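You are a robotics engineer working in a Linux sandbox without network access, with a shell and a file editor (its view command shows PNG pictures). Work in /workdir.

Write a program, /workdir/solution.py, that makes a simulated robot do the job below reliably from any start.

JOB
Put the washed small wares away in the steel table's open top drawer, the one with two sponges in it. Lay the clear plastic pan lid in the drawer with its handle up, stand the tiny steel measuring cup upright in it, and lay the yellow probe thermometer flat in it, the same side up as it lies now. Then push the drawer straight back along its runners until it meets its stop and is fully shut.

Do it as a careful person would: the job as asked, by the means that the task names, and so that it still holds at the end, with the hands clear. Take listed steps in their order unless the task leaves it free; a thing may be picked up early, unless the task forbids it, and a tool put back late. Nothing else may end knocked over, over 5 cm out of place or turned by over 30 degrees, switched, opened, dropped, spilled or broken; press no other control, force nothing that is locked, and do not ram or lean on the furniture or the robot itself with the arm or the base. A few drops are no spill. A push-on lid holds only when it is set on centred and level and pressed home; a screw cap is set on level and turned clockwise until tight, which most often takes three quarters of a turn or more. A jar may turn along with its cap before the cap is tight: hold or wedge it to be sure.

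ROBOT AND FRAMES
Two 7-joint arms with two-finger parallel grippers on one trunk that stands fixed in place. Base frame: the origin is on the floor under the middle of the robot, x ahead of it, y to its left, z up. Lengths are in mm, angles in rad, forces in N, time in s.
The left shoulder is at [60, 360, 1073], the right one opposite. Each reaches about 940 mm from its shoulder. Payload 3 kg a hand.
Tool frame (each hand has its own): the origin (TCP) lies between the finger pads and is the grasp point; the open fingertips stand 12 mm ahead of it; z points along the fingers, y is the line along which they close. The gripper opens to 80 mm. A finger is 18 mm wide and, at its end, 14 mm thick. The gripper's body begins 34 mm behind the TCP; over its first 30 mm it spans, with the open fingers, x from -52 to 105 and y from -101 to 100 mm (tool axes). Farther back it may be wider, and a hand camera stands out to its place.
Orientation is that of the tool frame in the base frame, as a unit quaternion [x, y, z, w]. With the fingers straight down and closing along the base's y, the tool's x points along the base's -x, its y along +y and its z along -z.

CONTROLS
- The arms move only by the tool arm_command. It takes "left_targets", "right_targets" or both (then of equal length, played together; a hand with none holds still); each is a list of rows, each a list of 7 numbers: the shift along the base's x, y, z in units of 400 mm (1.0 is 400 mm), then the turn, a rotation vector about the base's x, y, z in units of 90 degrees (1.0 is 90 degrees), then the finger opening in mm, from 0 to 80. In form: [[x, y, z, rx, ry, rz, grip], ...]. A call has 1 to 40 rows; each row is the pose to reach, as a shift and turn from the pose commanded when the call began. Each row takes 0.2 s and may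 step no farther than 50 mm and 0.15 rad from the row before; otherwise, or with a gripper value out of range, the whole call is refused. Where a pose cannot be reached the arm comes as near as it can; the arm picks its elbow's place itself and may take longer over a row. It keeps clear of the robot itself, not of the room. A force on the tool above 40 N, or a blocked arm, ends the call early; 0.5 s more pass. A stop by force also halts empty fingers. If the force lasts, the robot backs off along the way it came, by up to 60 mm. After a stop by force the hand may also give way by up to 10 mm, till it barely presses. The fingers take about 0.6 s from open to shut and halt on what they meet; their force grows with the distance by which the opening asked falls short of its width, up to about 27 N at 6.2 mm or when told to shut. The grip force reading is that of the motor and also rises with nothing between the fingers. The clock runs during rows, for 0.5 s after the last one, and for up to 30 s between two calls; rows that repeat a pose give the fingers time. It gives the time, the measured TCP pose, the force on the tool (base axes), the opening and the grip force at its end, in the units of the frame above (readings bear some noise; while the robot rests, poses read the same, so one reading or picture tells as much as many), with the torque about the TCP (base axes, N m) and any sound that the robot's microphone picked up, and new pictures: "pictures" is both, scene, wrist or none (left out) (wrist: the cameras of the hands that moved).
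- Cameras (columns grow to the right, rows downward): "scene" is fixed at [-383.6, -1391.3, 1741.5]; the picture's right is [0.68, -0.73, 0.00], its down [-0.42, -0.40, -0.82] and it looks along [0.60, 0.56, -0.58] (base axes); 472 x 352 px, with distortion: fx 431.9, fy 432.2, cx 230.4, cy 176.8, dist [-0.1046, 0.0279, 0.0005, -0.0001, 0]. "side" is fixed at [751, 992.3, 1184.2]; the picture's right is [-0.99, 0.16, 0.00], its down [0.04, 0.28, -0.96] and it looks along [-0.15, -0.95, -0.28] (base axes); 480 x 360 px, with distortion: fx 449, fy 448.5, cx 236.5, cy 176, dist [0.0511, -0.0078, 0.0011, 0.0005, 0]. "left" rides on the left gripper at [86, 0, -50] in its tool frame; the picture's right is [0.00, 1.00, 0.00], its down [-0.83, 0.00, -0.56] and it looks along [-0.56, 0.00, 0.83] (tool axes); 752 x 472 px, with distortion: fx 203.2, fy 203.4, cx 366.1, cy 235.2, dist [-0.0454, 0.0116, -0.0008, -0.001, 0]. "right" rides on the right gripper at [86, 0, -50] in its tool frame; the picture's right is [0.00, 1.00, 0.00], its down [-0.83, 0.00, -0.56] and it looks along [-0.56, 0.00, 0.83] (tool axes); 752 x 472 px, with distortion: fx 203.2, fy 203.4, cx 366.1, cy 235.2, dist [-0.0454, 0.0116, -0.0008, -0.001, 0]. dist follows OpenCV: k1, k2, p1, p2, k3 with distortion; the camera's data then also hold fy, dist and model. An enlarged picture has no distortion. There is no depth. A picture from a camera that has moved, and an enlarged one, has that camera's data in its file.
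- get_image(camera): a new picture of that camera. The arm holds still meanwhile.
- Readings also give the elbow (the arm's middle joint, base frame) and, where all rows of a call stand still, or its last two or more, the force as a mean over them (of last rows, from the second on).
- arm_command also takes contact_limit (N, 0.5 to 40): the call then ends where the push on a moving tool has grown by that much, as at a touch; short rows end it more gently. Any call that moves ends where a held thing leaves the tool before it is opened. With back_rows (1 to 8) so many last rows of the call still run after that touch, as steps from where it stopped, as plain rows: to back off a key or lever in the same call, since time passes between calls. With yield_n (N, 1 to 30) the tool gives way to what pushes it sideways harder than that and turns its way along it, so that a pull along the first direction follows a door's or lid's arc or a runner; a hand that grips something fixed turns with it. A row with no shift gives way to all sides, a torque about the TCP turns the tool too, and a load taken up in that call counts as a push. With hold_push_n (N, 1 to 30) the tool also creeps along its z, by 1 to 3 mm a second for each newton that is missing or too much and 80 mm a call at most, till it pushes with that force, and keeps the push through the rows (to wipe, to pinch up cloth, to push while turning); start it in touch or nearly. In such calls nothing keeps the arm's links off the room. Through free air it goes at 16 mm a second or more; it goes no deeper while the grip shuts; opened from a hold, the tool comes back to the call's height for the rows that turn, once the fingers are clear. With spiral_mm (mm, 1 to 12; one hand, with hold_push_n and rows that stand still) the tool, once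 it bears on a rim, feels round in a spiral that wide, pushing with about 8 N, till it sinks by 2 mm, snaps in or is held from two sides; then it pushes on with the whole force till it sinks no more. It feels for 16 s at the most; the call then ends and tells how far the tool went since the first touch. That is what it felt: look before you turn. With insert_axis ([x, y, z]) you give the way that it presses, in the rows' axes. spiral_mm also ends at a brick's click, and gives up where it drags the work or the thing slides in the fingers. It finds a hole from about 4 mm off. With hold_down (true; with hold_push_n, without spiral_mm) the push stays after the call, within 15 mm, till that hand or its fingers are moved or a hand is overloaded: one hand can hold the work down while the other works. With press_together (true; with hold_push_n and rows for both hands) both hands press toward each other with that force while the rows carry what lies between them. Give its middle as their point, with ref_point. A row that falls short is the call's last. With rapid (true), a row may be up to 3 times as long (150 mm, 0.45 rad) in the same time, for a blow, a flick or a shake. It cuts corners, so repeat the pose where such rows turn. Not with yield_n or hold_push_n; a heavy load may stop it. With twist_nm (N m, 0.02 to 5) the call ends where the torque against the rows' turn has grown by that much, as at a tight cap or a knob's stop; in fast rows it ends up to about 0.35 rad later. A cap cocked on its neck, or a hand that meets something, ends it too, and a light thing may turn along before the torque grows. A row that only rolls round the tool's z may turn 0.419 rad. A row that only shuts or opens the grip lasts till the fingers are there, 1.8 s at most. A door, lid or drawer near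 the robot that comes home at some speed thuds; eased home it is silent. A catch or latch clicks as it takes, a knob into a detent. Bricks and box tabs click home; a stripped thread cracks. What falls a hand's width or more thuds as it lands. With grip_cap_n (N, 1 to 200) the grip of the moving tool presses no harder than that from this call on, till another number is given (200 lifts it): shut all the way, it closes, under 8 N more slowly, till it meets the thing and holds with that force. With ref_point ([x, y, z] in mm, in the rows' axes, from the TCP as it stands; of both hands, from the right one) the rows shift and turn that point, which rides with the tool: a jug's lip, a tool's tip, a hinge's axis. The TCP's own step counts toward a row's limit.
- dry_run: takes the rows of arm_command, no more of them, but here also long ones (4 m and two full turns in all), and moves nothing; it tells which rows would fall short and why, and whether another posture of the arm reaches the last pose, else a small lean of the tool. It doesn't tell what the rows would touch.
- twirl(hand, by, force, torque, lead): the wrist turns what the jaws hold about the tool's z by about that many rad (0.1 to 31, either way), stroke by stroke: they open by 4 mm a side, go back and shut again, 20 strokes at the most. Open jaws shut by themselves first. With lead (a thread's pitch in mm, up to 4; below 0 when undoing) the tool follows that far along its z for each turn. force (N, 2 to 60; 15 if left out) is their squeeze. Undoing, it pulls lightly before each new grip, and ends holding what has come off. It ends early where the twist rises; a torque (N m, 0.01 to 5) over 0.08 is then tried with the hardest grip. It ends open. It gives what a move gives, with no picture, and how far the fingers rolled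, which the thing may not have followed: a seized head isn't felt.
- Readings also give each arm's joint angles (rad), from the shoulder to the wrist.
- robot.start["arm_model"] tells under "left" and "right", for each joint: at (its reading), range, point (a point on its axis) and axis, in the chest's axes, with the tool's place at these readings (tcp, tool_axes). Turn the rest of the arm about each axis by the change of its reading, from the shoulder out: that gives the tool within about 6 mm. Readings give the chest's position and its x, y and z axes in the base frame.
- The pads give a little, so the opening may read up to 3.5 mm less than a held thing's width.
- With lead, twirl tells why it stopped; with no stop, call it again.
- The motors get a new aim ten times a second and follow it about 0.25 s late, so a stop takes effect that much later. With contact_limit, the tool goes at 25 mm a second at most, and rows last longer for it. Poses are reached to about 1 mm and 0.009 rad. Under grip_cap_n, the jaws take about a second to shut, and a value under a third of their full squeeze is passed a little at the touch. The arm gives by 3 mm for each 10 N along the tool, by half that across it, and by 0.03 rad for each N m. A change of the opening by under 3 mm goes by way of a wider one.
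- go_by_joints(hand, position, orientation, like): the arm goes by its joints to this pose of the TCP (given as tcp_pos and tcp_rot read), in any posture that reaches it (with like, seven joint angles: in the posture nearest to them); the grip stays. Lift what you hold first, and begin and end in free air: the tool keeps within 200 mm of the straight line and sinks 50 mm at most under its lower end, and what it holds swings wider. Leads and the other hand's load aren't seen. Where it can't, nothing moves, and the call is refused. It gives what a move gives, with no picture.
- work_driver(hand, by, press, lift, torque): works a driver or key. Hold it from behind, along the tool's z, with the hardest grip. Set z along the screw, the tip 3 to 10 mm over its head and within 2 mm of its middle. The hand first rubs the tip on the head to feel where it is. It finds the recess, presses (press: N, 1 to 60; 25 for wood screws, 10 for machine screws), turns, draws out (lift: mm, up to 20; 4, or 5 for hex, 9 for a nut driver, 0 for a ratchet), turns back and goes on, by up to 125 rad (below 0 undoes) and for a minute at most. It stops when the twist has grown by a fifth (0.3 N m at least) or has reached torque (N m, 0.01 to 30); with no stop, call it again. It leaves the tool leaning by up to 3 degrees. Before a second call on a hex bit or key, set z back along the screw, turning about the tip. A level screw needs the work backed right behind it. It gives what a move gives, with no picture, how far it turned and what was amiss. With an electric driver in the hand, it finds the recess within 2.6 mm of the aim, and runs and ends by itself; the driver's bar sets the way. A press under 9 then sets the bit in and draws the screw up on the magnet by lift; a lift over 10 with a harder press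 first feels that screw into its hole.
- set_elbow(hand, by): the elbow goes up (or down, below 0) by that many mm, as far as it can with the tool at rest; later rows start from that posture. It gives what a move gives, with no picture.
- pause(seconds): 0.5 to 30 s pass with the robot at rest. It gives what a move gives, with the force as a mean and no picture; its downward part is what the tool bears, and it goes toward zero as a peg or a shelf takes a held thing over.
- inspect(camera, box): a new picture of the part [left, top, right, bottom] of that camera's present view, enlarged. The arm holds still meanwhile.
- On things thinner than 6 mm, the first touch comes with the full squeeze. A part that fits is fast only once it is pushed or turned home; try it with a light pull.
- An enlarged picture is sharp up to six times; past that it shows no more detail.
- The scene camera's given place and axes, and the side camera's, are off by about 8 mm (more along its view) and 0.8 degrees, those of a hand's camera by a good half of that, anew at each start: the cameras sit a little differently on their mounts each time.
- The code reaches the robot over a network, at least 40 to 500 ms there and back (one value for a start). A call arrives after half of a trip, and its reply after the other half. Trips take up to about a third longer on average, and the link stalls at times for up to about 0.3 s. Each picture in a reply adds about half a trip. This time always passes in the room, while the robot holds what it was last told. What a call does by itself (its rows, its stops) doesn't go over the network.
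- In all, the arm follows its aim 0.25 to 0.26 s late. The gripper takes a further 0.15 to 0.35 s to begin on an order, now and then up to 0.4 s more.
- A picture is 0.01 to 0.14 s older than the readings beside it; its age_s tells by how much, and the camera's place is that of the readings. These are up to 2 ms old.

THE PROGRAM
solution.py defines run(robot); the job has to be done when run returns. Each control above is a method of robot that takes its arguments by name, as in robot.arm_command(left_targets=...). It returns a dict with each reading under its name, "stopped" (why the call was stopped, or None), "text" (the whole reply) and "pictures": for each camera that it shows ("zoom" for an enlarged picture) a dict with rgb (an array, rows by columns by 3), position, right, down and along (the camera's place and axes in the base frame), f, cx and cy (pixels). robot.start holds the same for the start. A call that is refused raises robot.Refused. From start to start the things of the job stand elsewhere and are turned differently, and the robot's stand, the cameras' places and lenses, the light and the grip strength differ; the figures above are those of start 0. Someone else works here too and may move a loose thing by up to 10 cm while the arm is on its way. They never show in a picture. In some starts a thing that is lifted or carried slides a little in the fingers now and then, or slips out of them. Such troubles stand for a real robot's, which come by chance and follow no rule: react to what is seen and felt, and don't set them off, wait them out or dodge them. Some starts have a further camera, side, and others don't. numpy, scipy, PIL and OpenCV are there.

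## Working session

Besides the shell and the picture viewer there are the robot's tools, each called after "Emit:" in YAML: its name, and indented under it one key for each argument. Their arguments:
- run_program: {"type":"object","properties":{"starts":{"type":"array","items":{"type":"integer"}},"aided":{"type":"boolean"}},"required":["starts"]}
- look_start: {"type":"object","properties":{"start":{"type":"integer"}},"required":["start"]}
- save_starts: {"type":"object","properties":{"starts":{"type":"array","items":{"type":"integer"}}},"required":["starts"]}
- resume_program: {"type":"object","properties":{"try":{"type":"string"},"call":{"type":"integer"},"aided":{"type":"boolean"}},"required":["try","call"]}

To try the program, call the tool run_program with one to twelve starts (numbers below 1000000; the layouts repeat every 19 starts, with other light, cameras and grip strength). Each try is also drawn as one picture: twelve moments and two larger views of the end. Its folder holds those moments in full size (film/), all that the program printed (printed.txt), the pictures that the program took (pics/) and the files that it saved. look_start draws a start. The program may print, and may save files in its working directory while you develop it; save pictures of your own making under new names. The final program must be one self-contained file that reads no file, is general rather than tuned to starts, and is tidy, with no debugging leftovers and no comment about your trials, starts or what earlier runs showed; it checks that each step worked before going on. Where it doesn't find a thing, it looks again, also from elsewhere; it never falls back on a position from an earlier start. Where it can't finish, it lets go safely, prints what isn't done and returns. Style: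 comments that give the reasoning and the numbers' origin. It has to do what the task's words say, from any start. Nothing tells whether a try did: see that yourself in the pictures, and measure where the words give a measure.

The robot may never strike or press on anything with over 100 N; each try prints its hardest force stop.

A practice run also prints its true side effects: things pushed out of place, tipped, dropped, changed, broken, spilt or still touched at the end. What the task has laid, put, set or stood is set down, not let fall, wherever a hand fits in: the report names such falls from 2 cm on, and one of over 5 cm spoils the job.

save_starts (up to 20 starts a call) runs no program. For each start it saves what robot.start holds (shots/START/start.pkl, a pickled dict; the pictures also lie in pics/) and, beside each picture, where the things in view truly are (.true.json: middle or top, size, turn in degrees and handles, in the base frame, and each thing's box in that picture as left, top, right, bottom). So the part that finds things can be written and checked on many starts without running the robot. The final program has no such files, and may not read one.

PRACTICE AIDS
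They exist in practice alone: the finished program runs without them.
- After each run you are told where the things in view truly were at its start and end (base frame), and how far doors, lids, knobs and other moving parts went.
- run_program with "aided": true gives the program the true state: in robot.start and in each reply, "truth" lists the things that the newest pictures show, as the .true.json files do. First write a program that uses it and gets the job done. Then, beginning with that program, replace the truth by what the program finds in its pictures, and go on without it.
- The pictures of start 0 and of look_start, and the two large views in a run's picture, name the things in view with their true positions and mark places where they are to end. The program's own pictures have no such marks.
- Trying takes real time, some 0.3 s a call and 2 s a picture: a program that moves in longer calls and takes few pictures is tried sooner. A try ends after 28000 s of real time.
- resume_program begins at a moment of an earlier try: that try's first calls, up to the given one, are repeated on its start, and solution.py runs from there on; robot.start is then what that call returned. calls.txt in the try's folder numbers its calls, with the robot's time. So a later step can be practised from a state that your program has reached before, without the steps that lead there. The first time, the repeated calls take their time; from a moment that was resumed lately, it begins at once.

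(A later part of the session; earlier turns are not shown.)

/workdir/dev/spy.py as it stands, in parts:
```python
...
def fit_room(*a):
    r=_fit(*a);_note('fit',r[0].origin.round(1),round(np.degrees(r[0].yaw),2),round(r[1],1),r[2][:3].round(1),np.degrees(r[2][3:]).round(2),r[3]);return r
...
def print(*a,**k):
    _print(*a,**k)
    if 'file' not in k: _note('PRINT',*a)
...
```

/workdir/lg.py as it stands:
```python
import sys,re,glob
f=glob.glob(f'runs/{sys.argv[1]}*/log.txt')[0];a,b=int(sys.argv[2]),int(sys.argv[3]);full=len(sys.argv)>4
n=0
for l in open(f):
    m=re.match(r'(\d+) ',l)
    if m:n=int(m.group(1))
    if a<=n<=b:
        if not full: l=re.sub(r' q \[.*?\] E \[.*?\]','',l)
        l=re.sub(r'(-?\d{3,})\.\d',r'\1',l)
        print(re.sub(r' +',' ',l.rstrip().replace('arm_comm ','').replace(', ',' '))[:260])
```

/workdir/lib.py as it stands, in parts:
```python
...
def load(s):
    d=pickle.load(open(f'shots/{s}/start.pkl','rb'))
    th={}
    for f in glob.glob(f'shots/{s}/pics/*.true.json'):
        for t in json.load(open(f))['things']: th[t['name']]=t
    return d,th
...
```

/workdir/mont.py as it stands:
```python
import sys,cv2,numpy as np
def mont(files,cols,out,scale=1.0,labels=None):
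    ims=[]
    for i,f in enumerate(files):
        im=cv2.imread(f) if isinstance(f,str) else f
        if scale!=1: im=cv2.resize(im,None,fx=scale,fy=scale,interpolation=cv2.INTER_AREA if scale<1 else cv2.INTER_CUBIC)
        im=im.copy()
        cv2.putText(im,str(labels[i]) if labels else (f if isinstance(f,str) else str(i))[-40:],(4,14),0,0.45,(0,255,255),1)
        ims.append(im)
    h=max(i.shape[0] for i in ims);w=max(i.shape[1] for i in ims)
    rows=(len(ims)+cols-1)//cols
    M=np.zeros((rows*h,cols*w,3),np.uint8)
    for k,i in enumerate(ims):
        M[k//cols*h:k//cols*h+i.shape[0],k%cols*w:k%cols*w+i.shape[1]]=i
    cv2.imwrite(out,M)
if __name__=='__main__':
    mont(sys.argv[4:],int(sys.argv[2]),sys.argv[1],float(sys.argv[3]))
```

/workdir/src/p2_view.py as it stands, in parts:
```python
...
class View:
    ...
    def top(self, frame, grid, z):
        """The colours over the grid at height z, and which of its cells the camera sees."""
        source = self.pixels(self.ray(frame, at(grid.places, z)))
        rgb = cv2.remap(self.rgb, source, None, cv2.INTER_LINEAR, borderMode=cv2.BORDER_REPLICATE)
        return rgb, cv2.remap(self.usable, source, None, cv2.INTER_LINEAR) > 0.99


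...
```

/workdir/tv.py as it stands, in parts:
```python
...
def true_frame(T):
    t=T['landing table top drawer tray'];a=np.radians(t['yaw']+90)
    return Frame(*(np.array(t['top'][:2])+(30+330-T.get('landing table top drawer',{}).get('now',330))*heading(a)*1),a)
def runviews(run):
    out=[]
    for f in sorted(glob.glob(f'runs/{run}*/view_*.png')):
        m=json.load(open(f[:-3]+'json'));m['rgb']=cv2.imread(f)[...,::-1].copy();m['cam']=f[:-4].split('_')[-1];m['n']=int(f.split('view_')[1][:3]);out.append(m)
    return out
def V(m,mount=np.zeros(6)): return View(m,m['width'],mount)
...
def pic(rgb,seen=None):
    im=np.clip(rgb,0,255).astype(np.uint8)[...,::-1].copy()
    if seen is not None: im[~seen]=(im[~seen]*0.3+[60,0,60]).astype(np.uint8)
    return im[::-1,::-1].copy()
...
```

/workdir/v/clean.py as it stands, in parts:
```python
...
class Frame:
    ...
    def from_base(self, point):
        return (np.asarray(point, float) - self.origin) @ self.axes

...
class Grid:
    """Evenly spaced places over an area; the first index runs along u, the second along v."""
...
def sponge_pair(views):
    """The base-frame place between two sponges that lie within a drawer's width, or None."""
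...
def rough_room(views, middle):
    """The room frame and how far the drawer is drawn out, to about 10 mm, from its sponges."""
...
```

```bash
cd /workdir && cat src/p3_room.py src/p4_find.py; ls runs | tail -5; python3 lg.py 010_start34 0 200
```

```text
# ---------------------------------------------------------------- finding the drawer

def find_sponges(view, frame, area, step):
    """The sponges' tops: green and 100 x 60 mm, which the green pail is not."""
    grid = Grid(area, step)
    rgb, seen = view.top(frame, grid, SPONGE_TOP)
    green = rgb[..., 1] - np.maximum(rgb[..., 0], rgb[..., 2])
    return [patch for patch in patches(green, green > 0.06 * rgb.sum(2) + 4, seen, grid)
            if patch.whole and 85 < patch.length < 120 and 45 < patch.width < 78]


def sponge_pair(views):
    """The base-frame place between two sponges that lie within a drawer's width, or None."""
    for view in views:
        found = [patch.middle for patch in find_sponges(view, Frame(), (0, 1200, -900, 900), 3)]
        if len(found) == 2 and distance(*found) < 2 * WALL_V:
            return np.mean(found, 0)
    return None


def likely_yaws(views, middle):
    """Directions in which the drawer may run: along the commonest edges, away from the robot."""
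    votes = np.zeros(90)
    for view in views:
        field = edge_field(*view.top(Frame(), Grid(around(middle, 450), 4), WALL_TOP), 4.0)
        degrees = np.rint(np.degrees(bearing(field) / 2)).astype(int) % 90
        votes += np.bincount(degrees.ravel(), (field ** 2).sum(2).ravel() ** 2, 90)
    votes = sum(np.roll(votes, k) * (3 - abs(k)) for k in range(-2, 3))
    peaks = np.flatnonzero((votes >= np.roll(votes, 1)) & (votes > np.roll(votes, -1)))
    yaws = np.radians(np.add.outer(peaks[np.argsort(-votes[peaks])][:2], [0, 90, 180, 270])).ravel()
    return yaws[heading(yaws) @ middle > 0]


def streaks(view, frame, across, limits, span, z, flank):
    """For each mm along the axis `across`, how well (up to 1) a bright line shows there.

    The line lies at height z, covers `span` of the other axis and is lighter than what lies
    `flank` mm to both sides, as the top of a steel wall is.
    """
    limits = (limits[0] - flank, limits[1] + flank)
    rgb, seen = view.top(frame, Grid((*span, *limits) if across else (*limits, *span), 1.0), z)
    white = cv2.GaussianBlur(np.moveaxis(rgb.min(2), across, 0), (0, 0), flank / 5)
    seen = np.moveaxis(seen, across, 0)
    rise = white[flank:-flank] - np.maximum(white[:-2 * flank], white[2 * flank:])
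    return (np.tanh(rise / 40) * (seen[:-2 * flank] & seen[2 * flank:])).mean(1)


def rough_room(views, middle):
    """The room frame and how far the drawer is drawn out, to about 10 mm, from its sponges."""
    def scan(frame, *line):
        # The views disagree by some 8 mm either way until the camera's mount is known.
        return np.mean([maximum_filter1d(streaks(view, frame, *line), 17) for view in views], 0)

    def peak(values, first):
        values = uniform_filter1d(values, 11)
        return values.max(), first + values.argmax()

    guesses = []
    for yaw in likely_yaws(views, middle):
        frame = Frame(*middle, yaw)
        walls, apart = scan(frame, 1, (-470, 470), (-60, 60), WALL_TOP, 8), int(2 * WALL_V)
        wall_score, v = peak(np.minimum(walls[:-apart], walls[apart:]), WALL_V - 470)
        edge_score, edge = peak(scan(frame, 0, (0, 420), (v - 200, v + 200), TABLE_Z, 10), 0)
        panel_score, panel = peak(scan(frame, 0, (-450, -30), (v - 200, v + 200), PANEL_TOP, 16), -450)
        origin = frame.to_base([edge - EDGE_U, v, 0])
        guesses.append((wall_score + edge_score + panel_score, Frame(*origin[:2], yaw), edge - EDGE_U + PANEL_U - panel))
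    return max(guesses, key=lambda guess: guess[0])[1:]


def fit_room(views, frame, drawn_out, mount_error):
    """Refine the frame, the drawer's travel and the camera's mount error together.

    The views are rolled against each other, so a mount error moves the drawer's lines and the
    sponges differently in each. Also tells whether the lines agree with the result.
    """
    along_u, along_v = np.linspace(60 - drawn_out, -30, 4), np.linspace(-240, 240, 7)
    # axis across it, place when shut, whether it moves with the drawer, pieces, height, flank
    lines = ((1, WALL_V, 0, along_u, WALL_TOP, 7), (1, -WALL_V, 0, along_u, WALL_TOP, 7),
             (0, EDGE_U, 0, along_v, TABLE_Z, 9), (0, PANEL_U, 1, along_v, PANEL_TOP, 16))
    marks, sponges = [], []
    for view in views:
        view.remount(mount_error)
        for across, place, moves, cuts, z, flank in lines:
            first = place - moves * drawn_out - 20
            for span in zip(cuts, cuts[1:]):
                profile = streaks(view, frame, across, (first, first + 40), span, z, flank)
                if profile.max() > 0.3:
                    crest = first + np.flatnonzero(profile > 0.8 * profile.max()).mean()
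                    point = at((np.mean(span), crest) if across else (crest, np.mean(span)), z)
                    marks.append((view, view.ray(frame, point), z, across, place, moves))
        for patch in find_sponges(view, frame, (-drawn_out, 60, -280, 280), 1.0):
            sponges.append((view, view.ray(frame, at(patch.centroid, SPONGE_TOP)), patch.centroid))
    twins = [(i, j) for i in range(len(sponges)) for j in range(i) if distance(sponges[i][2], sponges[j][2]) < 35]

    def misfit(x):
        room = Frame(*x[:3])
        for view in views:
            view.remount(x[4:])
        off_line = [view.hit(room, ray, z)[across] - place + moves * x[3] for view, ray, z, across, place, moves in marks]
        tops = [view.hit(room, ray, SPONGE_TOP) for view, ray, _ in sponges]
        return np.concatenate([off_line, *(tops[i] - tops[j] for i, j in twins), x[4:] / MOUNT_SPREAD])

    fit = least_squares(misfit, [*frame.origin[:2], frame.yaw, drawn_out, *mount_error], loss='soft_l1',
                        x_scale=[4.5, 4.5, 0.008, 4.5, *MOUNT_SPREAD])
    # Good marks scatter by about 1 mm; the views together hold some 45 of them.
    agreeing = [mark[2:] for mark, off in zip(marks, fit.fun) if abs(off) < 3]
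    sound = len(set(agreeing)) == len(lines) and len(agreeing) > max(20, 0.7 * len(marks))
    return Frame(*fit.x[:3]), fit.x[3], fit.x[4:], sound


# ---------------------------------------------------------------- finding the things

# score is the share of the outline that shows; display_up is told for the thermometer only.
Sighting = namedtuple('Sighting', 'place yaw surface score display_up', defaults=[None])


def rounded_outline(half_length, half_width, rounding, spacing):
    """Rows of x, y and the normal's angle around a rectangle with round corners."""
    rows = []
    for quarter, (a, b) in enumerate([(half_length, half_width), (half_width, half_length)] * 2):
        side = [(a, y, 0.0) for y in np.arange(rounding - b, b - rounding, spacing)]
        corner = [(*(rounding * (heading(t) - 1) + (a, b)), t) for t in np.arange(0, np.pi / 2, spacing / rounding)]
        rows.append(np.array(side + corner) @ turned(quarter * np.pi / 2).T + quarter * np.pi / 2 * UP)
    return np.vstack(rows)


# A shape lists outlines, each with its height over the surface and its share of the score.
LID_SHAPE = ((14, 0.40, rounded_outline(88, 81.5, 20, 3)),       # flange
             (3, 0.35, rounded_outline(84, 77.5, 17, 3)),        # plate
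             (20, 0.25, rounded_outline(27, 4.5, 4.5, 2)))       # handle, along the long side
CUP_SHAPE = ((40, 1.0, rounded_outline(29.3, 29.3, 29.3, 1)),)   # rim; the foot is narrower
THERMOMETER_SHAPE = ((14, 0.5, rounded_outline(50, 16, 6, 2)),   # body
                     (9, 0.5, np.array([(x, 0, np.pi / 2) for x in range(58, 140, 2)])))  # probe


def match(view, frame, shape, surface, area, step, yaws, grain, faint=False):
    """The place in the area and the turn at which the shape lies best on the picture's edges."""
    pad = int(max(np.hypot(*outline[:, :2].T).max() for *_, outline in shape) / step) + 2
    grid = Grid(widened(area, pad * step), step)
    fields = []
    for height, *_ in shape:
        rgb, seen = view.top(frame, grid, surface.z + height)
        if faint:  # thin colourless lines: leave out the sponges and the lamps' smooth glare
            seen &= ~grown(np.ptp(rgb, axis=2) > 0.3 * rgb.max(2) + 8, int(9 / step))
            rgb = rgb - cv2.GaussianBlur(rgb, (0, 0), 2.4)
        fields.append(edge_field(rgb, seen, grain))
    found = []
    for yaw in yaws:
        score = 0
        for field, (_, share, outline) in zip(fields, shape):
            stencil = np.zeros((2 * pad + 1, 2 * pad + 1, 2), np.float32)
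            cells = np.rint(outline[:, :2] @ turned(yaw)[:2, :2].T / step).astype(int) + pad
            np.add.at(stencil, tuple(cells.T), heading(2 * (outline[:, 2] + yaw)) * share / len(outline))
            score = score + cv2.matchTemplate(field, stencil, cv2.TM_CCORR)
        best = np.unravel_index(score.argmax(), score.shape)
        found.append(Sighting(grid.place(np.add(best, pad)), yaw, surface, score[best]))
    return max(found, key=lambda sighting: sighting.score)


def find_lid(view, frame, surface, area):
    rough = match(view, frame, LID_SHAPE, surface, area, 2.0, np.radians(np.arange(0, 180, 4)), 0.8, faint=True)
    # The lid is nearly square, so the fine look tries it both ways.
    yaws = rough.yaw + np.radians([quarter + k for quarter in (0, 90) for k in range(-4, 5)])
    return match(view, frame, LID_SHAPE, surface, around(rough.place, 12), 1.0, yaws, 0.8)


def find_cup(view, frame, surface, area):
    rough = match(view, frame, CUP_SHAPE, surface, area, 2.0, [0.0], 4.0)
    return match(view, frame, CUP_SHAPE, surface, around(rough.place, 6), 1.0, [0.0], 2.5)


def yellowness(rgb):
    tint = rgb[..., :2].min(-1) - rgb[..., 2]
    return tint, tint > 0.25 * rgb.max(-1) + 15  # the body has 0.4 to 0.8, the brush's bristles less


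def find_thermometer(view, frame, surface, area):
    """Its place is the middle of the 100 x 32 mm yellow body; its yaw points along the probe."""
    grid = Grid(widened(area, 70), 1.5)
    rgb, seen = view.top(frame, grid, surface.z + 11)
    found = [Sighting(np.full(2, np.inf), 0.0, surface, 0.0)]
    for patch in patches(*yellowness(rgb), seen, grid):
        if 85 < patch.length < 130 and 24 < patch.width < 62:  # seen aslant, its side adds to it
            yaws = patch.yaw + np.radians([end + k for end in (0, 180) for k in range(-5, 6)])
            best = match(view, frame, THERMOMETER_SHAPE, surface, around(patch.middle, 5), 1.0, yaws, 2.5)
            body = Frame(*frame.to_base(at(best.place, 0))[:2], frame.yaw + best.yaw)
            window, _ = view.top(body, Grid((-20, 20, -6, 6), 1.0), surface.z + 18)
            found.append(best._replace(display_up=yellowness(window)[1].mean() < 0.5))
    return max(found, key=lambda sighting: sighting.score)


# sure: a score that nothing else in the room reaches. held: the jaws' reading on the thing.
# The grip heights leave the fingertips (12 mm past the TCP) 4 mm over what lies below them;
# the cup is taken by its rim, where it is widest. plan: discs (along its yaw, radius) that
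# cover the thing as seen from above.
Thing = namedtuple('Thing', 'name home find sure height grip_height grip_offset opening release held plan')
LID = Thing('pan lid', BOARD, find_lid, sure=0.55, height=14, grip_height=23, grip_offset=10,
            opening=50, release=50, held=9.3, plan=((-12, 86), (12, 86)))
CUP = Thing('measuring cup', TABLE, find_cup, sure=0.68, height=40, grip_height=35, grip_offset=0,
            opening=80, release=80, held=58.0, plan=((0, 30),))
THERMOMETER = Thing('thermometer', TABLE, find_thermometer, sure=0.6, height=18, grip_height=16, grip_offset=0,
                    opening=65, release=46, held=31.5,
                    plan=(*((x, 17) for x in range(-34, 35, 17)), *((x, 4) for x in range(60, 161, 10))))
009_start11
009_start15
009_start16
010_start19
010_start34
1 3.3 l park [401 428 1180] F [0.3 -0.2 -0.4] w 80.0 0.0
2 5.7 go_by_jo l straighten_elbow<park [401 428 1180] F [1.1 0.6 0.0] w 80.0 0.0
3 10.6 r find_drawer [286 24.2 1040] F [0.3 -0.1 0.1] w 79.9 0.1
4 14.0 go_by_jo r straighten_elbow<find_drawer [286 24.4 1041] F [0.2 -0.1 -0.4] w 79.9 0.0
6 17.5 r find_drawer [287 23.6 1039] F [-0.1 0.7 -0.8] w 79.9 0.0
8 21.4 r find_drawer [286 22.4 1039] F [-0.6 0.6 0.1] w 79.9 0.0
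10 25.3 r find_drawer [287 24.1 1041] F [-0.1 -0.6 -0.3] w 79.9 0.1
 # fit [580 107 0. ] 3595 333 [ 2.7 6.2 -0.3] [ 0.2 -0.11 -0.4 ] True
 # fit [580 107 0. ] 3598 333 [ 2.6 6.2 -0.3] [ 0.2 -0.08 -0.42] True
12 32.4 r look_over<search [816 -543 1058] F [-0.8 0.1 -0.5] w 79.9 0.0
 # sight pan lid 840 [ 249. -808.] 145 0.64 None OK truth [ 250. -807. 852.] 144 tilt 0
14 36.2 r approach [767 -670 966] F [0.5 0.7 0.0] w 79.9 0.1
 # sight pan lid 840 [ 247. -806.] 143 0.78 None OK truth [ 250. -807. 852.] 144 tilt 0
16 38.8 r approach [781 -678 896] F [-0.1 -0.3 0.1] w 79.9 0.0
 # sight pan lid 840 [ 247. -806.] 144 0.61 None OK truth [ 250. -807. 852.] 144 tilt 0
 # PRINT Setback: there is no free place nearby for the pan lid.
18 41.5 r fingers<back_off [781 -677 896] F [-0.6 -0.2 -0.1] w 79.9 0.0
19 42.6 r rise<back_off [780 -680 965] F [0.0 -0.9 -0.8] w 79.9 0.0
20 44.0 r fingers<back_off [780 -679 965] F [0.2 -0.3 0.0] w 79.9 0.1
21 46.0 r look_over<search [816 -542 1060] F [0.7 0.9 0.0] w 79.9 0.1
 # sight pan lid 840 [ 248. -808.] 145 0.63 None OK truth [ 250. -807. 852.] 144 tilt 0
23 50.0 r approach [765 -675 963] F [0.0 -0.5 0.1] w 79.9 0.0
 # sight pan lid 840 [ 247. -806.] 143 0.77 None OK truth [ 250. -807. 852.] 144 tilt 0
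25 52.5 r approach [780 -677 898] F [-1.0 -0.1 1.1] w 79.9 0.1
 # sight pan lid 840 [ 246. -806.] 144 0.62 None OK truth [ 250. -807. 852.] 144 tilt 0
 # PRINT Setback: there is no free place nearby for the pan lid.
27 55.2 r fingers<back_off [780 -677 897] F [0.2 -0.1 -0.2] w 79.9 0.1
28 56.4 r rise<back_off [779 -677 965] F [0.4 0.4 -1.0] w 79.9 0.1
29 57.8 r fingers<back_off [779 -677 965] F [0.3 -0.2 0.1] w 79.9 0.1
30 59.8 r look_over<search [815 -541 1059] F [0.6 -1.2 0.1] w 79.9 0.1
 # sight pan lid 840 [ 249. -808.] 144 0.62 None OK truth [ 250. -807. 852.] 144 tilt 0
32 63.6 r approach [770 -673 966] F [0.2 0.7 0.7] w 79.9 0.1
 # sight pan lid 840 [ 247. -806.] 143 0.78 None OK truth [ 250. -807. 852.] 144 tilt 0
34 66.3 r approach [780 -678 897] F [0.4 0.4 0.9] w 79.9 0.0
 # sight pan lid 840 [ 246. -806.] 144 0.62 None OK truth [ 250. -807. 852.] 144 tilt 0
 # PRINT Setback: there is no free place nearby for the pan lid.
36 69.0 r fingers<back_off [781 -677 897] F [0.8 -0.3 0.9] w 79.9 0.0
37 70.2 r rise<back_off [779 -679 964] F [0.4 0.7 -0.1] w 79.9 0.1
38 71.5 r fingers<back_off [779 -679 964] F [0.0 0.1 -0.8] w 79.9 0.1
39 74.3 r look_over<search [815 -543 1058] F [-0.3 0.0 0.6] w 79.9 0.1
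 # sight pan lid 840 [ 248. -808.] 145 0.63 None OK truth [ 250. -807. 852.] 144 tilt 0
41 78.2 r approach [769 -673 967] F [0.5 0.3 0.8] w 79.9 0.0
 # sight pan lid 840 [ 247. -806.] 143 0.78 None OK truth [ 250. -807. 852.] 144 tilt 0
43 81.7 r approach [780 -678 895] F [0.2 -1.2 -0.1] w 79.9 0.0
 # sight pan lid 840 [ 246. -805.] 144 0.61 None OK truth [ 250. -807. 852.] 144 tilt 0
 # PRINT Setback: there is no free place nearby for the pan lid.
45 84.3 r fingers<back_off [779 -678 895] F [-0.1 -0.5 0.0] w 79.9 0.1
46 86.3 r rise<back_off [779 -678 964] F [-0.5 0.1 0.0] w 79.9 0.0
47 87.7 r fingers<back_off [779 -678 965] F [0.3 -0.6 -1.0] w 79.9 0.0
48 89.8 r look_over<search [815 -540 1061] F [-0.6 0.2 -0.6] w 79.9 0.1
 # sight pan lid 840 [ 249. -808.] 145 0.64 None OK truth [ 250. -807. 852.] 144 tilt 0
50 93.6 r approach [768 -675 963] F [-0.1 0.2 0.8] w 79.9 0.0
 # sight pan lid 840 [ 247. -806.] 143 0.77 None OK truth [ 250. -807. 852.] 144 tilt 0
52 96.3 r approach [778 -678 896] F [-0.3 0.4 0.4] w 79.9 0.1
 # sight pan lid 840 [ 247. -806.] 143 0.61 None OK truth [ 250. -807. 852.] 144 tilt 0
 # PRINT Setback: there is no free place nearby for the pan lid.
54 99.0 r fingers<back_off [778 -678 896] F [-0.3 -0.9 0.0] w 79.9 0.0
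55 100 r rise<back_off [780 -678 965] F [0.1 -0.2 -0.5] w 79.9 0.1
56 101 r fingers<back_off [780 -679 965] F [-0.3 0.7 -0.3] w 79.9 0.0
57 104 r look_over<search [814 -542 1061] F [-0.2 0.2 0.2] w 79.9 0.1
 # sight pan lid 840 [ 249. -808.] 145 0.63 None OK truth [ 250. -807. 852.] 144 tilt 0
59 108 r approach [769 -672 965] F [0.4 -0.7 -0.5] w 79.9 0.0
 # sight pan lid 840 [ 247. -806.] 143 0.78 None OK truth [ 250. -807. 852.] 144 tilt 0
61 111 r approach [779 -678 896] F [0.0 -0.3 0.0] w 79.9 0.1
 # sight pan lid 840 [ 247. -806.] 143 0.61 None OK truth [ 250. -807. 852.] 144 tilt 0
 # PRINT Setback: there is no free place nearby for the pan lid.
63 114 r fingers<back_off [779 -678 896] F [-0.3 -0.5 -0.1] w 79.9 0.0
64 115 r rise<back_off [779 -680 965] F [1.2 0.4 -1.0] w 79.9 0.0
65 116 r fingers<back_off [779 -680 965] F [0.2 0.1 0.0] w 79.9 0.1
66 118 r look_over<search [814 -541 1061] F [0.1 0.4 -0.2] w 79.9 0.1
 # sight pan lid 840 [ 249. -808.] 145 0.63 None OK truth [ 250. -807. 852.] 144 tilt 0
68 122 r approach [769 -674 963] F [-0.2 0.2 0.1] w 79.9 0.1
 # sight pan lid 840 [ 247. -806.] 143 0.77 None OK truth [ 250. -807. 852.] 144 tilt 0
70 125 r approach [780 -678 897] F [-0.5 0.2 1.2] w 79.9 0.0
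 # sight pan lid 840 [ 246. -806.] 144 0.62 None OK truth [ 250. -807. 852.] 144 tilt 0
 # PRINT Setback: there is no free place nearby for the pan lid.
72 128 r fingers<back_off [781 -678 897] F [-0.2 -0.1 0.3] w 79.9 0.1
73 129 r rise<back_off [781 -677 964] F [0.3 -0.4 -0.1] w 79.9 0.2
74 130 r fingers<back_off [781 -677 964] F [0.8 0.5 -0.5] w 79.9 0.1
75 133 r look_over<search [813 -543 1059] F [0.8 -0.2 0.5] w 79.9 0.0
 # sight pan lid 840 [ 249. -808.] 145 0.64 None OK truth [ 250. -807. 852.] 144 tilt 0
77 137 r approach [769 -671 965] F [-0.1 1.6 0.4] w 79.9 0.2
 # sight pan lid 840 [ 247. -806.] 143 0.78 None OK truth [ 250. -807. 852.] 144 tilt 0
79 140 r approach [781 -679 897] F [-0.7 -0.4 0.7] w 79.9 0.1
 # sight pan lid 840 [ 246. -806.] 144 0.63 None OK truth [ 250. -807. 852.] 144 tilt 0
 # PRINT Setback: there is no free place nearby for the pan lid.
81 143 r fingers<back_off [781 -679 897] F [0.6 -0.3 0.2] w 79.9 0.1
82 144 r rise<back_off [781 -678 964] F [0.2 -0.5 -0.1] w 79.9 0.1
83 145 r fingers<back_off [781 -679 964] F [0.3 0.3 0.6] w 79.9 0.1
 # PRINT Not done: the pan lid is not in the drawer (there is no free place nearby for the pan lid).
84 149 r look_over<search [668 -65.7 1061] F [1.6 0.1 0.2] w 79.9 0.1
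 # sight measuring cup 880 [ 249. -166.] 0 0.83 None OK truth [ 254. -163. 900.] 86 tilt 0
 # sight thermometer 880 [ 70. -260.] 71 0.69 True OK truth [ 69. -267. 889.] 70 tilt 0
86 152 r approach [801 -68.3 1022] F [0.5 0.4 1.0] w 79.9 0.0 right hand out of reach approached as far as the arm can: row 5 (row 5: joint 1 at its end (1 is at the shoulder); short by 6.0 mm and 0.035 rad)
 # sight measuring cup 880 [ 250. -164.] 0 0.95 None OK truth [ 254. -163. 900.] 86 tilt 0
88 154 r approach [802 -68.7 1019] F [0.1 0.6 0.3] w 79.9 0.0 right hand out of reach approached as far as the arm can: row 1 (row 1: joint 1 at its end (1 is at the shoulder); short by 22.0 mm and 0.017 rad)
 # PRINT Setback: the right arm fell short of its aim.
89 155 r fingers<back_off [802 -68.9 1019] F [-0.1 0.1 0.5] w 79.9 0.1
90 157 r fingers<back_off [802 -68.9 1019] F [0.3 0.5 0.3] w 79.9 0.1
91 158 r look_over<search [667 -65.9 1059] F [0.3 0.0 0.1] w 79.9 0.1
 # sight measuring cup 880 [ 249. -165.] 0 0.81 None OK truth [ 254. -163. 900.] 86 tilt 0
 # sight thermometer 880 [ 70. -260.] 71 0.70 True OK truth [ 69. -267. 889.] 70 tilt 0
93 161 r approach [800 -66.5 1022] F [-0.6 -0.3 0.2] w 79.9 0.0 right hand out of reach approached as far as the arm can: row 6 (row 6: joint 1 at its end (1 is at the shoulder); short by 6.0 mm and 0.035 rad)
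 # sight measuring cup 880 [ 250. -164.] 0 0.95 None OK truth [ 254. -163. 900.] 86 tilt 0
95 163 r approach [801 -67.3 1019] F [-0.4 1.0 0.7] w 79.9 0.1 right hand out of reach approached as far as the arm can: row 1 (row 1: joint 1 at its end (1 is at the shoulder); short by 21.0 mm and 0.017 rad)
 # PRINT Setback: the right arm fell short of its aim.
96 164 r fingers<back_off [802 -67.5 1019] F [-0.3 -0.3 -0.3] w 79.9 0.1
97 166 r fingers<back_off [802 -67.5 1019] F [1.1 0.8 0.1] w 79.9 0.1
98 168 r look_over<search [667 -68.5 1058] F [-0.1 -0.1 -0.3] w 79.9 0.1
 # sight measuring cup 880 [ 249. -165.] 0 0.81 None OK truth [ 254. -163. 900.] 86 tilt 0
 # sight thermometer 880 [ 70. -261.] 72 0.67 True OK truth [ 69. -267. 889.] 70 tilt 0
100 171 r approach [799 -63.9 1024] F [0.6 -0.1 -0.4] w 79.9 0.1 right hand out of reach approached as far as the arm can: row 6 (row 6: joint 1 at its end (1 is at the shoulder); short by 8.0 mm and 0.035 rad)
 # sight measuring cup 880 [ 250. -164.] 0 0.95 None OK truth [ 254. -163. 900.] 86 tilt 0
102 172 r approach [801 -65.1 1022] F [-0.1 -1.0 -0.9] w 79.9 0.1 right hand out of reach approached as far as the arm can: row 1 (row 1: joint 1 at its end (1 is at the shoulder); short by 23.0 mm and 0.017 rad)
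 # PRINT Setback: the right arm fell short of its aim.
103 173 r fingers<back_off [801 -65.4 1022] F [0.7 0.1 1.1] w 79.9 0.1
104 175 r fingers<back_off [801 -65.4 1022] F [0.0 0.4 -0.9] w 79.9 0.0
105 177 r look_over<search [665 -65.5 1060] F [0.7 0.6 0.0] w 79.9 0.0
 # sight measuring cup 880 [ 249. -165.] 0 0.80 None OK truth [ 254. -163. 900.] 86 tilt 0
 # sight thermometer 880 [ 71. -259.] 71 0.68 True OK truth [ 69. -267. 889.] 70 tilt 0
107 179 r approach [800 -68.3 1023] F [-1.4 0.3 0.7] w 79.9 0.0 right hand out of reach approached as far as the arm can: row 6 (row 6: joint 1 at its end (1 is at the shoulder); short by 10.0 mm and 0.035 rad)
 # sight measuring cup 880 [ 250. -163.] 0 0.95 None OK truth [ 254. -163. 900.] 86 tilt 0
109 181 r approach [804 -67.9 1014] F [0.2 1.3 1.6] w 79.9 0.1 right hand out of reach approached as far as the arm can: row 1 (row 1: joint 1 at its end (1 is at the shoulder); short by 17.0 mm and 0.017 rad)
 # PRINT Setback: the right arm fell short of its aim.
110 182 r fingers<back_off [804 -68.1 1014] F [-0.7 -0.5 -0.9] w 79.9 0.1
111 184 r fingers<back_off [804 -68.1 1014] F [0.0 -0.2 0.7] w 79.9 0.0
112 186 r look_over<search [667 -67.1 1058] F [0.0 0.0 0.1] w 79.9 0.1
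 # sight measuring cup 880 [ 249. -165.] 0 0.80 None OK truth [ 254. -163. 900.] 86 tilt 0
 # sight thermometer 880 [ 71. -260.] 72 0.68 True OK truth [ 69. -267. 889.] 70 tilt 0
114 189 r approach [798 -65.0 1022] F [0.3 -0.1 -0.2] w 79.9 0.0 right hand out of reach approached as far as the arm can: row 6 (row 6: joint 1 at its end (1 is at the shoulder); short by 8.0 mm and 0.035 rad)
 # sight measuring cup 880 [ 250. -164.] 0 0.95 None OK truth [ 254. -163. 900.] 86 tilt 0
116 190 r approach [800 -64.3 1015] F [0.7 -0.6 0.4] w 79.9 0.0 right hand out of reach approached as far as the arm can: row 1 (row 1: joint 1 at its end (1 is at the shoulder); short by 17.0 mm and 0.0 rad)
 # PRINT Setback: the right arm fell short of its aim.
117 191 r fingers<back_off [800 -64.6 1015] F [0.1 1.0 0.5] w 79.9 0.1
118 193 r fingers<back_off [800 -64.5 1015] F [-0.1 -0.2 -0.3] w 79.9 0.1
119 195 r look_over<search [669 -68.4 1060] F [0.3 0.2 -0.1] w 79.9 0.2
 # sight measuring cup 880 [ 249. -165.] 0 0.80 None OK truth [ 254. -163. 900.] 86 tilt 0
 # sight thermometer 880 [ 71. -260.] 72 0.68 True OK truth [ 69. -267. 889.] 70 tilt 0
121 198 r approach [801 -67.6 1023] F [0.3 -0.2 -0.3] w 79.9 0.0 right hand out of reach approached as far as the arm can: row 6 (row 6: joint 1 at its end (1 is at the shoulder); short by 8.0 mm and 0.035 rad)
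 # sight measuring cup 880 [ 250. -163.] 0 0.95 None OK truth [ 254. -163. 900.] 86 tilt 0
123 201 r approach [802 -67.5 1018] F [0.0 -0.4 -0.1] w 79.9 0.1 right hand out of reach approached as far as the arm can: row 1 (row 1: joint 1 at its end (1 is at the shoulder); short by 19.0 mm and 0.017 rad)
 # PRINT Setback: the right arm fell short of its aim.
124 202 r fingers<back_off [802 -67.6 1018] F [0.1 0.5 0.4] w 79.9 0.0
125 203 r fingers<back_off [802 -67.6 1018] F [-0.6 0.3 0.1] w 79.9 0.2
126 205 r look_over<search [667 -65.7 1060] F [0.3 -1.1 0.2] w 79.9 0.1
 # sight measuring cup 880 [ 249. -165.] 0 0.80 None OK truth [ 254. -163. 900.] 86 tilt 0
 # sight thermometer 880 [ 71. -260.] 72 0.70 True OK truth [ 69. -267. 889.] 70 tilt 0
128 208 r approach [798 -63.5 1020] F [-0.2 0.6 0.7] w 79.9 0.0 right hand out of reach approached as far as the arm can: row 6 (row 6: joint 1 at its end (1 is at the shoulder); short by 8.0 mm and 0.035 rad)
 # sight measuring cup 880 [ 250. -164.] 0 0.95 None OK truth [ 254. -163. 900.] 86 tilt 0
130 209 r approach [799 -63.1 1016] F [0.6 0.0 0.2] w 79.9 0.1 right hand out of reach approached as far as the arm can: row 1 (row 1: joint 1 at its end (1 is at the shoulder); short by 19.0 mm and 0.017 rad)
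 # PRINT Setback: the right arm fell short of its aim.
131 211 r fingers<back_off [799 -63.4 1016] F [0.2 0.7 0.5] w 79.9 0.1
132 212 r fingers<back_off [799 -63.4 1016] F [-0.4 -0.4 -0.4] w 79.9 0.0
133 214 r look_over<search [667 -65.0 1061] F [0.0 -0.8 0.1] w 79.9 0.0
 # sight measuring cup 880 [ 249. -166.] 0 0.81 None OK truth [ 254. -163. 900.] 86 tilt 0
 # sight thermometer 880 [ 71. -260.] 72 0.69 True OK truth [ 69. -267. 889.] 70 tilt 0
135 217 r approach [801 -68.2 1021] F [0.6 0.0 -0.6] w 79.9 0.1 right hand out of reach approached as far as the arm can: row 6 (row 6: joint 1 at its end (1 is at the shoulder); short by 8.0 mm and 0.035 rad)
 # sight measuring cup 880 [ 250. -163.] 0 0.95 None OK truth [ 254. -163. 900.] 86 tilt 0
137 218 r approach [803 -67.6 1014] F [0.5 1.0 0.7] w 79.9 0.1 right hand out of reach approached as far as the arm can: row 1 (row 1: joint 1 at its end (1 is at the shoulder); short by 17.0 mm and 0.0 rad)
 # PRINT Setback: the right arm fell short of its aim.
138 220 r fingers<back_off [803 -67.7 1014] F [-0.3 -1.1 -0.1] w 79.9 0.0
139 221 r fingers<back_off [803 -67.7 1014] F [-0.7 0.0 -0.9] w 79.9 0.0
 # PRINT Not done: the measuring cup is not in the drawer (the right arm fell short of its aim).
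140 224 r look_over<search [667 -66.9 1058] F [0.2 -0.1 -0.5] w 79.9 0.0
 # sight thermometer 880 [ 69. -260.] 71 0.69 True OK truth [ 69. -267. 889.] 70 tilt 0
142 229 r approach [650 -152 1007] F [0.7 -0.7 -0.8] w 79.9 0.1
143 234 go_by_jo r straighten_elbow<approach [650 -152 1006] F [0.6 -1.3 -0.5] w 79.9 0.1
 # sight thermometer 880 [ 69. -265.] 71 0.92 True OK truth [ 69. -267. 889.] 70 tilt 0
145 237 r approach [648 -157 936] F [-0.4 -0.2 0.6] w 65.0 0.1
 # sight thermometer 880 [ 69. -263.] 71 0.86 True OK truth [ 69. -267. 889.] 70 tilt 0
147 240 r close_on [649 -155 896] F [-0.2 -1.0 -0.5] w 65.0 0.0
148 242 r fingers<grip<close_on [649 -155 896] F [0.1 0.4 -0.3] w 31.5 32.5
149 244 r lay_in [650 -155 921] F [0.4 -0.4 -1.2] w 31.5 32.7
150 245 r rise<lay_in [649 -155 966] F [-0.2 0.0 -0.9] w 31.5 33.2
151 247 r lay_in [690 -82.3 962] F [0.2 -0.1 -0.1] w 31.1 33.3
152 249 r lay_in [454 60.6 965] F [0.5 -0.8 -0.8] w 31.1 33.3
153 251 r lay_in [457 62.9 779] F [-1.2 0.4 -0.7] w 31.1 32.9
154 253 r lay_in [454 60.4 669] F [0.2 0.5 -1.2] w 31.1 33.1
155 257 r set_down<lay_in [456 61.8 643] F [0.3 0.5 0.4] w 31.1 33.0 stopped in row 16 (right hand): TOUCH
156 258 r fingers<set_down<lay_in [456 61.8 643] F [-0.8 -0.3 0.2] w 46.2 0.1
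157 260 r lay_in [455 61.4 682] F [-0.1 -0.2 0.1] w 46.2 0.0
158 262 r rise [455 60.4 964] F [0.1 0.7 -0.7] w 46.2 0.0
 # sight thermometer 625 [-127. -51.] 60 0.93 True OK truth [-126. -50. 633.] 60 tilt 0
160 267 r park<shut_drawer [399 -428 1180] F [0.8 0.1 -1.0] w 46.2 0.1
161 268 go_by_jo r straighten_elbow<park<shut_drawer [399 -428 1180] F [0.1 0.4 0.3] w 46.2 0.0
162 None dry_run r would_reach<shut_drawer None F None w None None q [] E None every row is in reach
163 273 r shut_drawer [218 106 963] F [0.6 0.1 0.2] w 0.0 24.6
164 274 r shut_drawer [220 107 801] F [0.5 -0.3 0.7] w 0.0 24.8
165 277 r shut_drawer [244 108 800] F [-0.3 -0.2 0.5] w 0.0 24.6 stopped in row 11 (right hand): TOUCH
166 283 r shut_drawer [351 108 800] F [-3.1 -0.4 -0.9] w 0.0 24.8
167 287 r shut_drawer [429 108 800] F [-2.9 1.0 -1.4] w 0.0 24.1
168 289 r shut_drawer [453 107 796] F [-0.3 -0.7 0.1] w 0.0 24.7 stopped in row 7 (right hand): TOUCH
169 290 r shut_drawer [408 108 805] F [0.1 0.7 0.5] w 0.0 24.6
170 292 r shut_drawer [408 108 963] F [-0.2 0.3 -0.4] w 0.0 24.9
171 296 r park<shut_drawer [399 -430 1180] F [0.9 0.7 -0.7] w 80.0 0.1
172 298 go_by_jo r straighten_elbow<park<shut_drawer [399 -430 1180] F [-0.1 -0.2 -0.2] w 80.0 0.1
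```

```bash
cd /workdir && ls runs/010_start34 | grep -v view_ ; ls runs/010_start34/film; tail -16 runs/010_start34/calls.txt | cut -c1-200; python3 lg.py 010_start34 163 169 f; python3 lg.py 010_start19 60 200 f | grep -A12 'would_reach' | tail -14
```

```text
calls.txt
film
film.png
log.txt
pics
printed.txt
solution.py
00_0s.png
01_21s.png
02_44s.png
03_69s.png
04_88s.png
05_104s.png
06_126s.png
07_150s.png
08_177s.png
09_222s.png
10_263s.png
11_298s.png
157 260.3 s arm_command
158 262.7 s arm_command
159 263.0 s get_image
160 267.2 s arm_command
161 268.8 s go_by_joints
162 269.1 s dry_run
163 273.1 s arm_command
164 274.9 s arm_command
165 277.9 s arm_command
166 283.1 s arm_command
167 287.1 s arm_command
168 289.2 s arm_command
169 290.8 s arm_command
170 292.6 s arm_command
171 296.4 s arm_command
172 298.0 s go_by_joints
163 273 r shut_drawer [218 106 963] F [0.6 0.1 0.2] w 0.0 24.6 q [-0.24 -0.51 1.53 2.41 0.47 0.76 0.96] E [-68.2 -244 1352]
164 274 r shut_drawer [220 107 801] F [0.5 -0.3 0.7] w 0.0 24.8 q [-0.84 -0.65 2.26 2.39 0.78 0.4 0.79] E [-48.8 -145 1292]
165 277 r shut_drawer [244 108 800] F [-0.3 -0.2 0.5] w 0.0 24.6 q [-0.91 -0.66 2.27 2.36 0.8 0.41 0.74] E [-37.6 -135 1289] stopped in row 11 (right hand): TOUCH
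166 283 r shut_drawer [351 108 800] F [-3.1 -0.4 -0.9] w 0.0 24.8 q [-1.08 -0.8 2.27 2.24 0.79 0.35 0.63] E [-7.0 -96.9 1256]
167 287 r shut_drawer [429 108 800] F [-2.9 1.0 -1.4] w 0.0 24.1 q [-1.23 -0.9 2.28 2.13 0.8 0.29 0.56] E [21.9 -73.0 1227]
168 289 r shut_drawer [453 107 796] F [-0.3 -0.7 0.1] w 0.0 24.7 q [-1.23 -1.0 2.27 2.1 0.81 0.19 0.6] E [20.6 -60.6 1199] stopped in row 7 (right hand): TOUCH
169 290 r shut_drawer [408 108 805] F [0.1 0.7 0.5] w 0.0 24.6 q [-1.07 -0.98 2.22 2.2 0.82 0.2 0.66] E [-21.5 -72.4 1207]
94 None dry_run l would_reach<shut_drawer None F None w None None q [] E None every row is in reach
95 180 l shut_drawer [372 58.6 965] F [-0.3 -0.4 0.9] w 0.0 31.7 q [0.31 -0.28 0.5 2.71 0.26 0.49 -0.2] E [33.4 327 1397]
96 181 l shut_drawer [374 64.0 799] F [-0.3 0.7 0.2] w 0.0 32.0 q [0.56 0.3 0.05 2.67 -0.64 -0.04 0.47] E [201 264 1353]
97 184 l shut_drawer [390 45.7 800] F [0.3 -0.6 0.5] w 0.0 31.8 q [0.51 0.33 0.13 2.61 -0.6 0.01 0.44] E [210 265 1346] stopped in row 11 (left hand): TOUCH
98 189 l shut_drawer [465 -31.0 799] F [-3.0 2.3 1.7] w 0.0 31.7 q [0.62 0.51 0.05 2.32 -0.6 -0.03 0.47] E [243 226 1306]
99 193 l shut_drawer [521 -87.0 799] F [-2.5 2.7 -1.5] w 0.0 32.7 q [0.67 0.66 0.02 2.08 -0.57 -0.05 0.48] E [260 198 1271]
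100 200 l shut_drawer [587 -153 778] F [0.1 -0.3 -1.0] w 0.0 32.1 q [1.44 1.11 -0.7 1.56 2.59 0.34 -1.96] E [155 59.2 1153] stopped in row 21 (left hand): TOUCH
101 201 l shut_drawer [555 -121 789] F [-0.1 -0.2 -0.4] w 0.0 31.6 q [1.55 1.02 -0.77 1.78 2.69 0.42 -2.06] E [123 60.5 1188]
102 204 l shut_drawer [506 -73.0 964] F [0.3 0.1 0.9] w 0.0 31.4 q [1.64 0.56 -0.99 1.87 0.55 1.01 -0.36] E [113 147 1314]
103 207 l park<shut_drawer [396 429 1178] F [0.1 0.4 0.8] w 79.9 0.0 q [2.16 0.84 -2.6 2.41 0.4 1.5 -0.62] E [-11.3 179 1337]
104 213 go_by_jo l straighten_elbow<park<shut_drawer [396 430 1178] F [-0.1 0.7 0.2] w 79.9 0.1 q [-0.19 -0.69 -0.02 2.43 -0.0 1.4 -0.2] E [-74.8 338 1369]
```

```bash
cd /workdir && python3 - <<'E'
import json,glob
t=json.load(open(glob.glob('shots/0/pics/*scene*.true.json')[0]))
for x in (t if isinstance(t,list) else t.get('things',t)):
    if 'drawer' in json.dumps(x): print(json.dumps(x)[:600])
E
cat show.py; python3 show.py 010_start34 2 1 4 5 6 7
```

```text
{"name": "landing table top drawer tray", "top": [606.0, -171.0, 625.0], "size": [475.0, 510.0], "yaw": -135.0}
{"name": "landing table top drawer", "centre": [535.0, -100.0, 685.0], "handles": [[371.0, 64.0, 712.0]], "moves": "slides", "axis": [-0.71, 0.71, 0.0], "now": 330.0, "shut_open": [0.0, 440.0], "box": [99, 116, 188, 221]}
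import sys,glob,json
from mont import mont
r=sys.argv[1];fs=sorted(glob.glob(f'runs/{r}*/view_*.png'))
sel=[int(x) for x in sys.argv[4:]]
fs=[f for f in fs if not sel or int(f.split('view_')[1][:3]) in sel]
mont(fs,int(sys.argv[2]),'v/a.png',float(sys.argv[3]),[f.split('view_')[1][:3]+' c'+str(json.load(open(f[:-3]+'json'))['call'])+' '+json.load(open(f[:-3]+'json'))['label'][:30] for f in fs])
```

View /workdir/v/a.png

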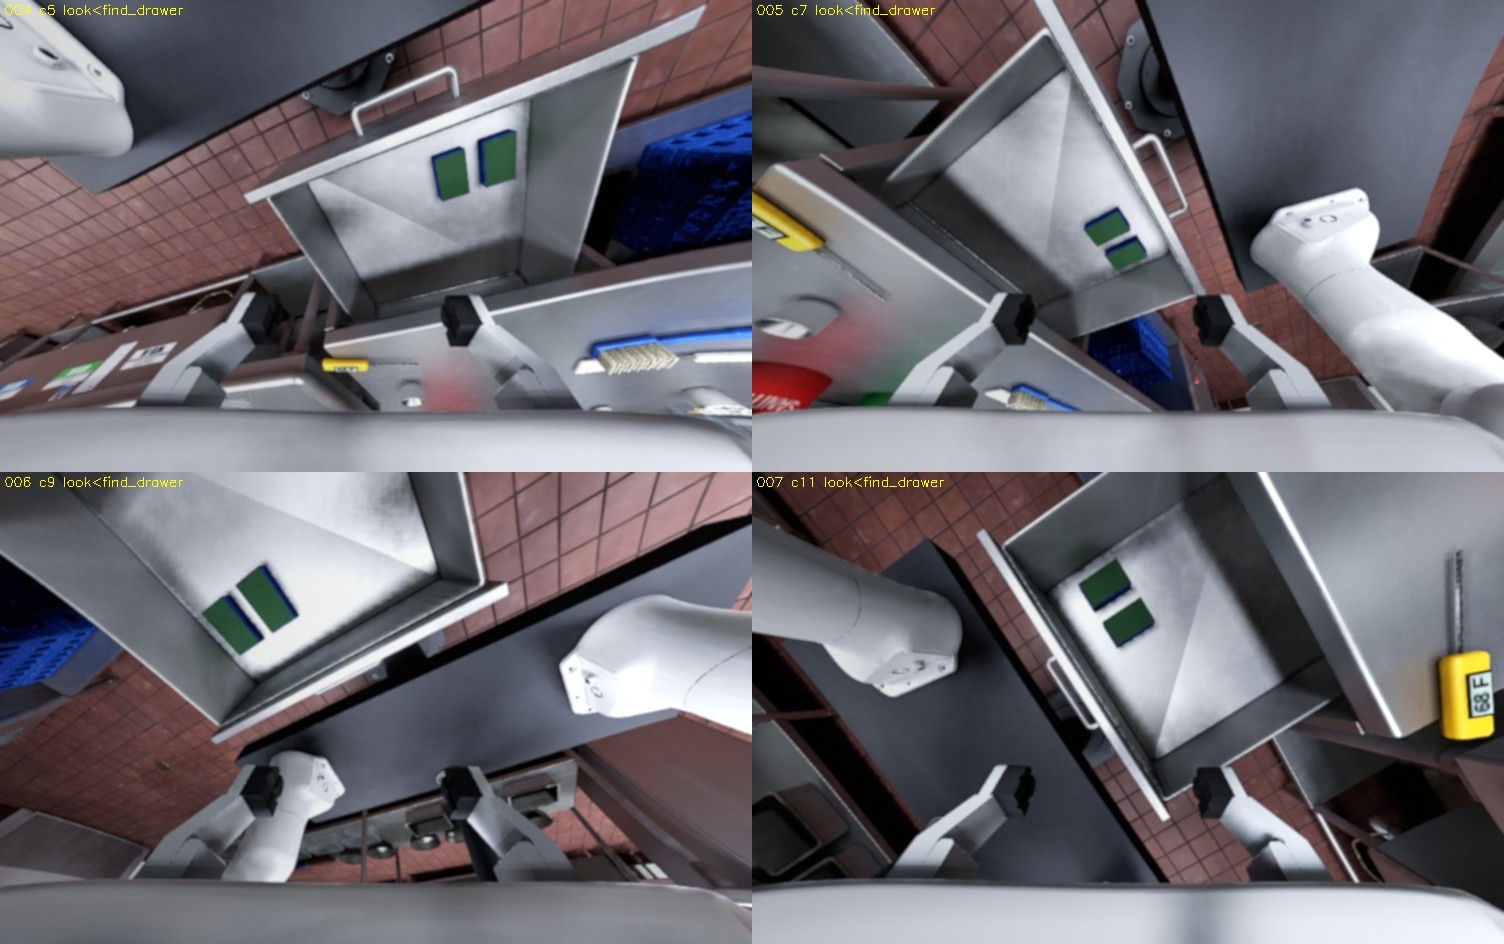

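```bash
cd /workdir && cat tv.py; python3 - <<'E'
from tv import *
import inspect
E
```

```text
import json,glob,sys,numpy as np,cv2
for f in sorted(glob.glob('src/p[1-6]_*.py')): exec(open(f).read())
import lib
from mont import mont
def true_frame(T):
    t=T['landing table top drawer tray'];a=np.radians(t['yaw']+90)
    return Frame(*(np.array(t['top'][:2])+(30+330-T.get('landing table top drawer',{}).get('now',330))*heading(a)*1),a)
def runviews(run):
    out=[]
    for f in sorted(glob.glob(f'runs/{run}*/view_*.png')):
        m=json.load(open(f[:-3]+'json'));m['rgb']=cv2.imread(f)[...,::-1].copy();m['cam']=f[:-4].split('_')[-1];m['n']=int(f.split('view_')[1][:3]);out.append(m)
    return out
def V(m,mount=np.zeros(6)): return View(m,m['width'],mount)
NAMES=dict(lid='clear pan lid',cup='tiny measuring cup',th='probe thermometer')
def where(T,F,k):
    t=T[NAMES[k]];p=F.from_base(t['centre']);yaw=np.radians(t['yaw'])-F.yaw
    if k=='th': p[:2]-=55*heading(yaw)
    return p,wrap(yaw)
def pic(rgb,seen=None):
    im=np.clip(rgb,0,255).astype(np.uint8)[...,::-1].copy()
    if seen is not None: im[~seen]=(im[~seen]*0.3+[60,0,60]).astype(np.uint8)
    return im[::-1,::-1].copy()
import pickle,os
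def calibrated(run):
    ms=runviews(run);f=f'v/cal_{run}.pkl'
    if not os.path.exists(f):
        sv=[m for m in ms if m['cam']=='right' and m['n']>1][:4] if 'survey' in ms[5]['label'] else [m for m in ms if m['cam']=='right' and 'find_room' in m['label']]
        vs=[V(m) for m in sv]
        G,op=rough_room(vs,sponge_pair(vs));e=np.zeros(6);print('rough',true_frame(ms[0]['truth']).from_base(G.origin).round(1),op)
        for it in range(2): G,op,e,ok=fit_room(vs,G,op,e)
        pickle.dump((G.origin,G.yaw,op,e),open(f,'wb'))
    o,y,op,e=pickle.load(open(f,'rb'))
    return ms,Frame(o[0],o[1],y),e
```

```bash
cd /workdir && cat > t19.py <<'E'
from tv import *
ms=runviews('010_start34')
sv=[m for m in ms if 'find_drawer' in m['label']][:4]
vs=[V(m) for m in sv]
G,op=rough_room(vs,sponge_pair(vs));e=np.zeros(6)
for it in range(2): G,op,e,ok=fit_room(vs,G,op,e)
T=ms[0]['truth'];print(G.origin,G.yaw,op,G.from_base(T['landing table top drawer']['handles'][0]), true_frame(T).from_base(T['landing table top drawer']['handles'][0]))
ims=[]
for v in vs:
    g=Grid((-420,-300,-120,120),0.33)
    im=pic(*v.top(G,g,712))
    for u in (-340,-360,-380): 
        r=int((-300-u)/0.33);cv2.line(im,(0,r),(30,r),(0,255,255),1);cv2.putText(im,str(u),(32,r),0,0.4,(0,255,255))
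    for w in (-100,-50,0,50,100):
        c=int((120-w)/0.33);cv2.line(im,(c,330),(c,360),(0,255,255),1)
    ims.append(im)
cv2.imwrite('v/a.png',np.vstack([np.hstack(ims[:2]),np.hstack(ims[2:])]))
E
python3 t19.py
```

```text
[580.46308612 107.38011574   0.        ] -0.000886261817870216 333.48393084006136 [-3.63463493e+02  2.97760605e-01  7.12000000e+02] [-363.    0.  712.]
```

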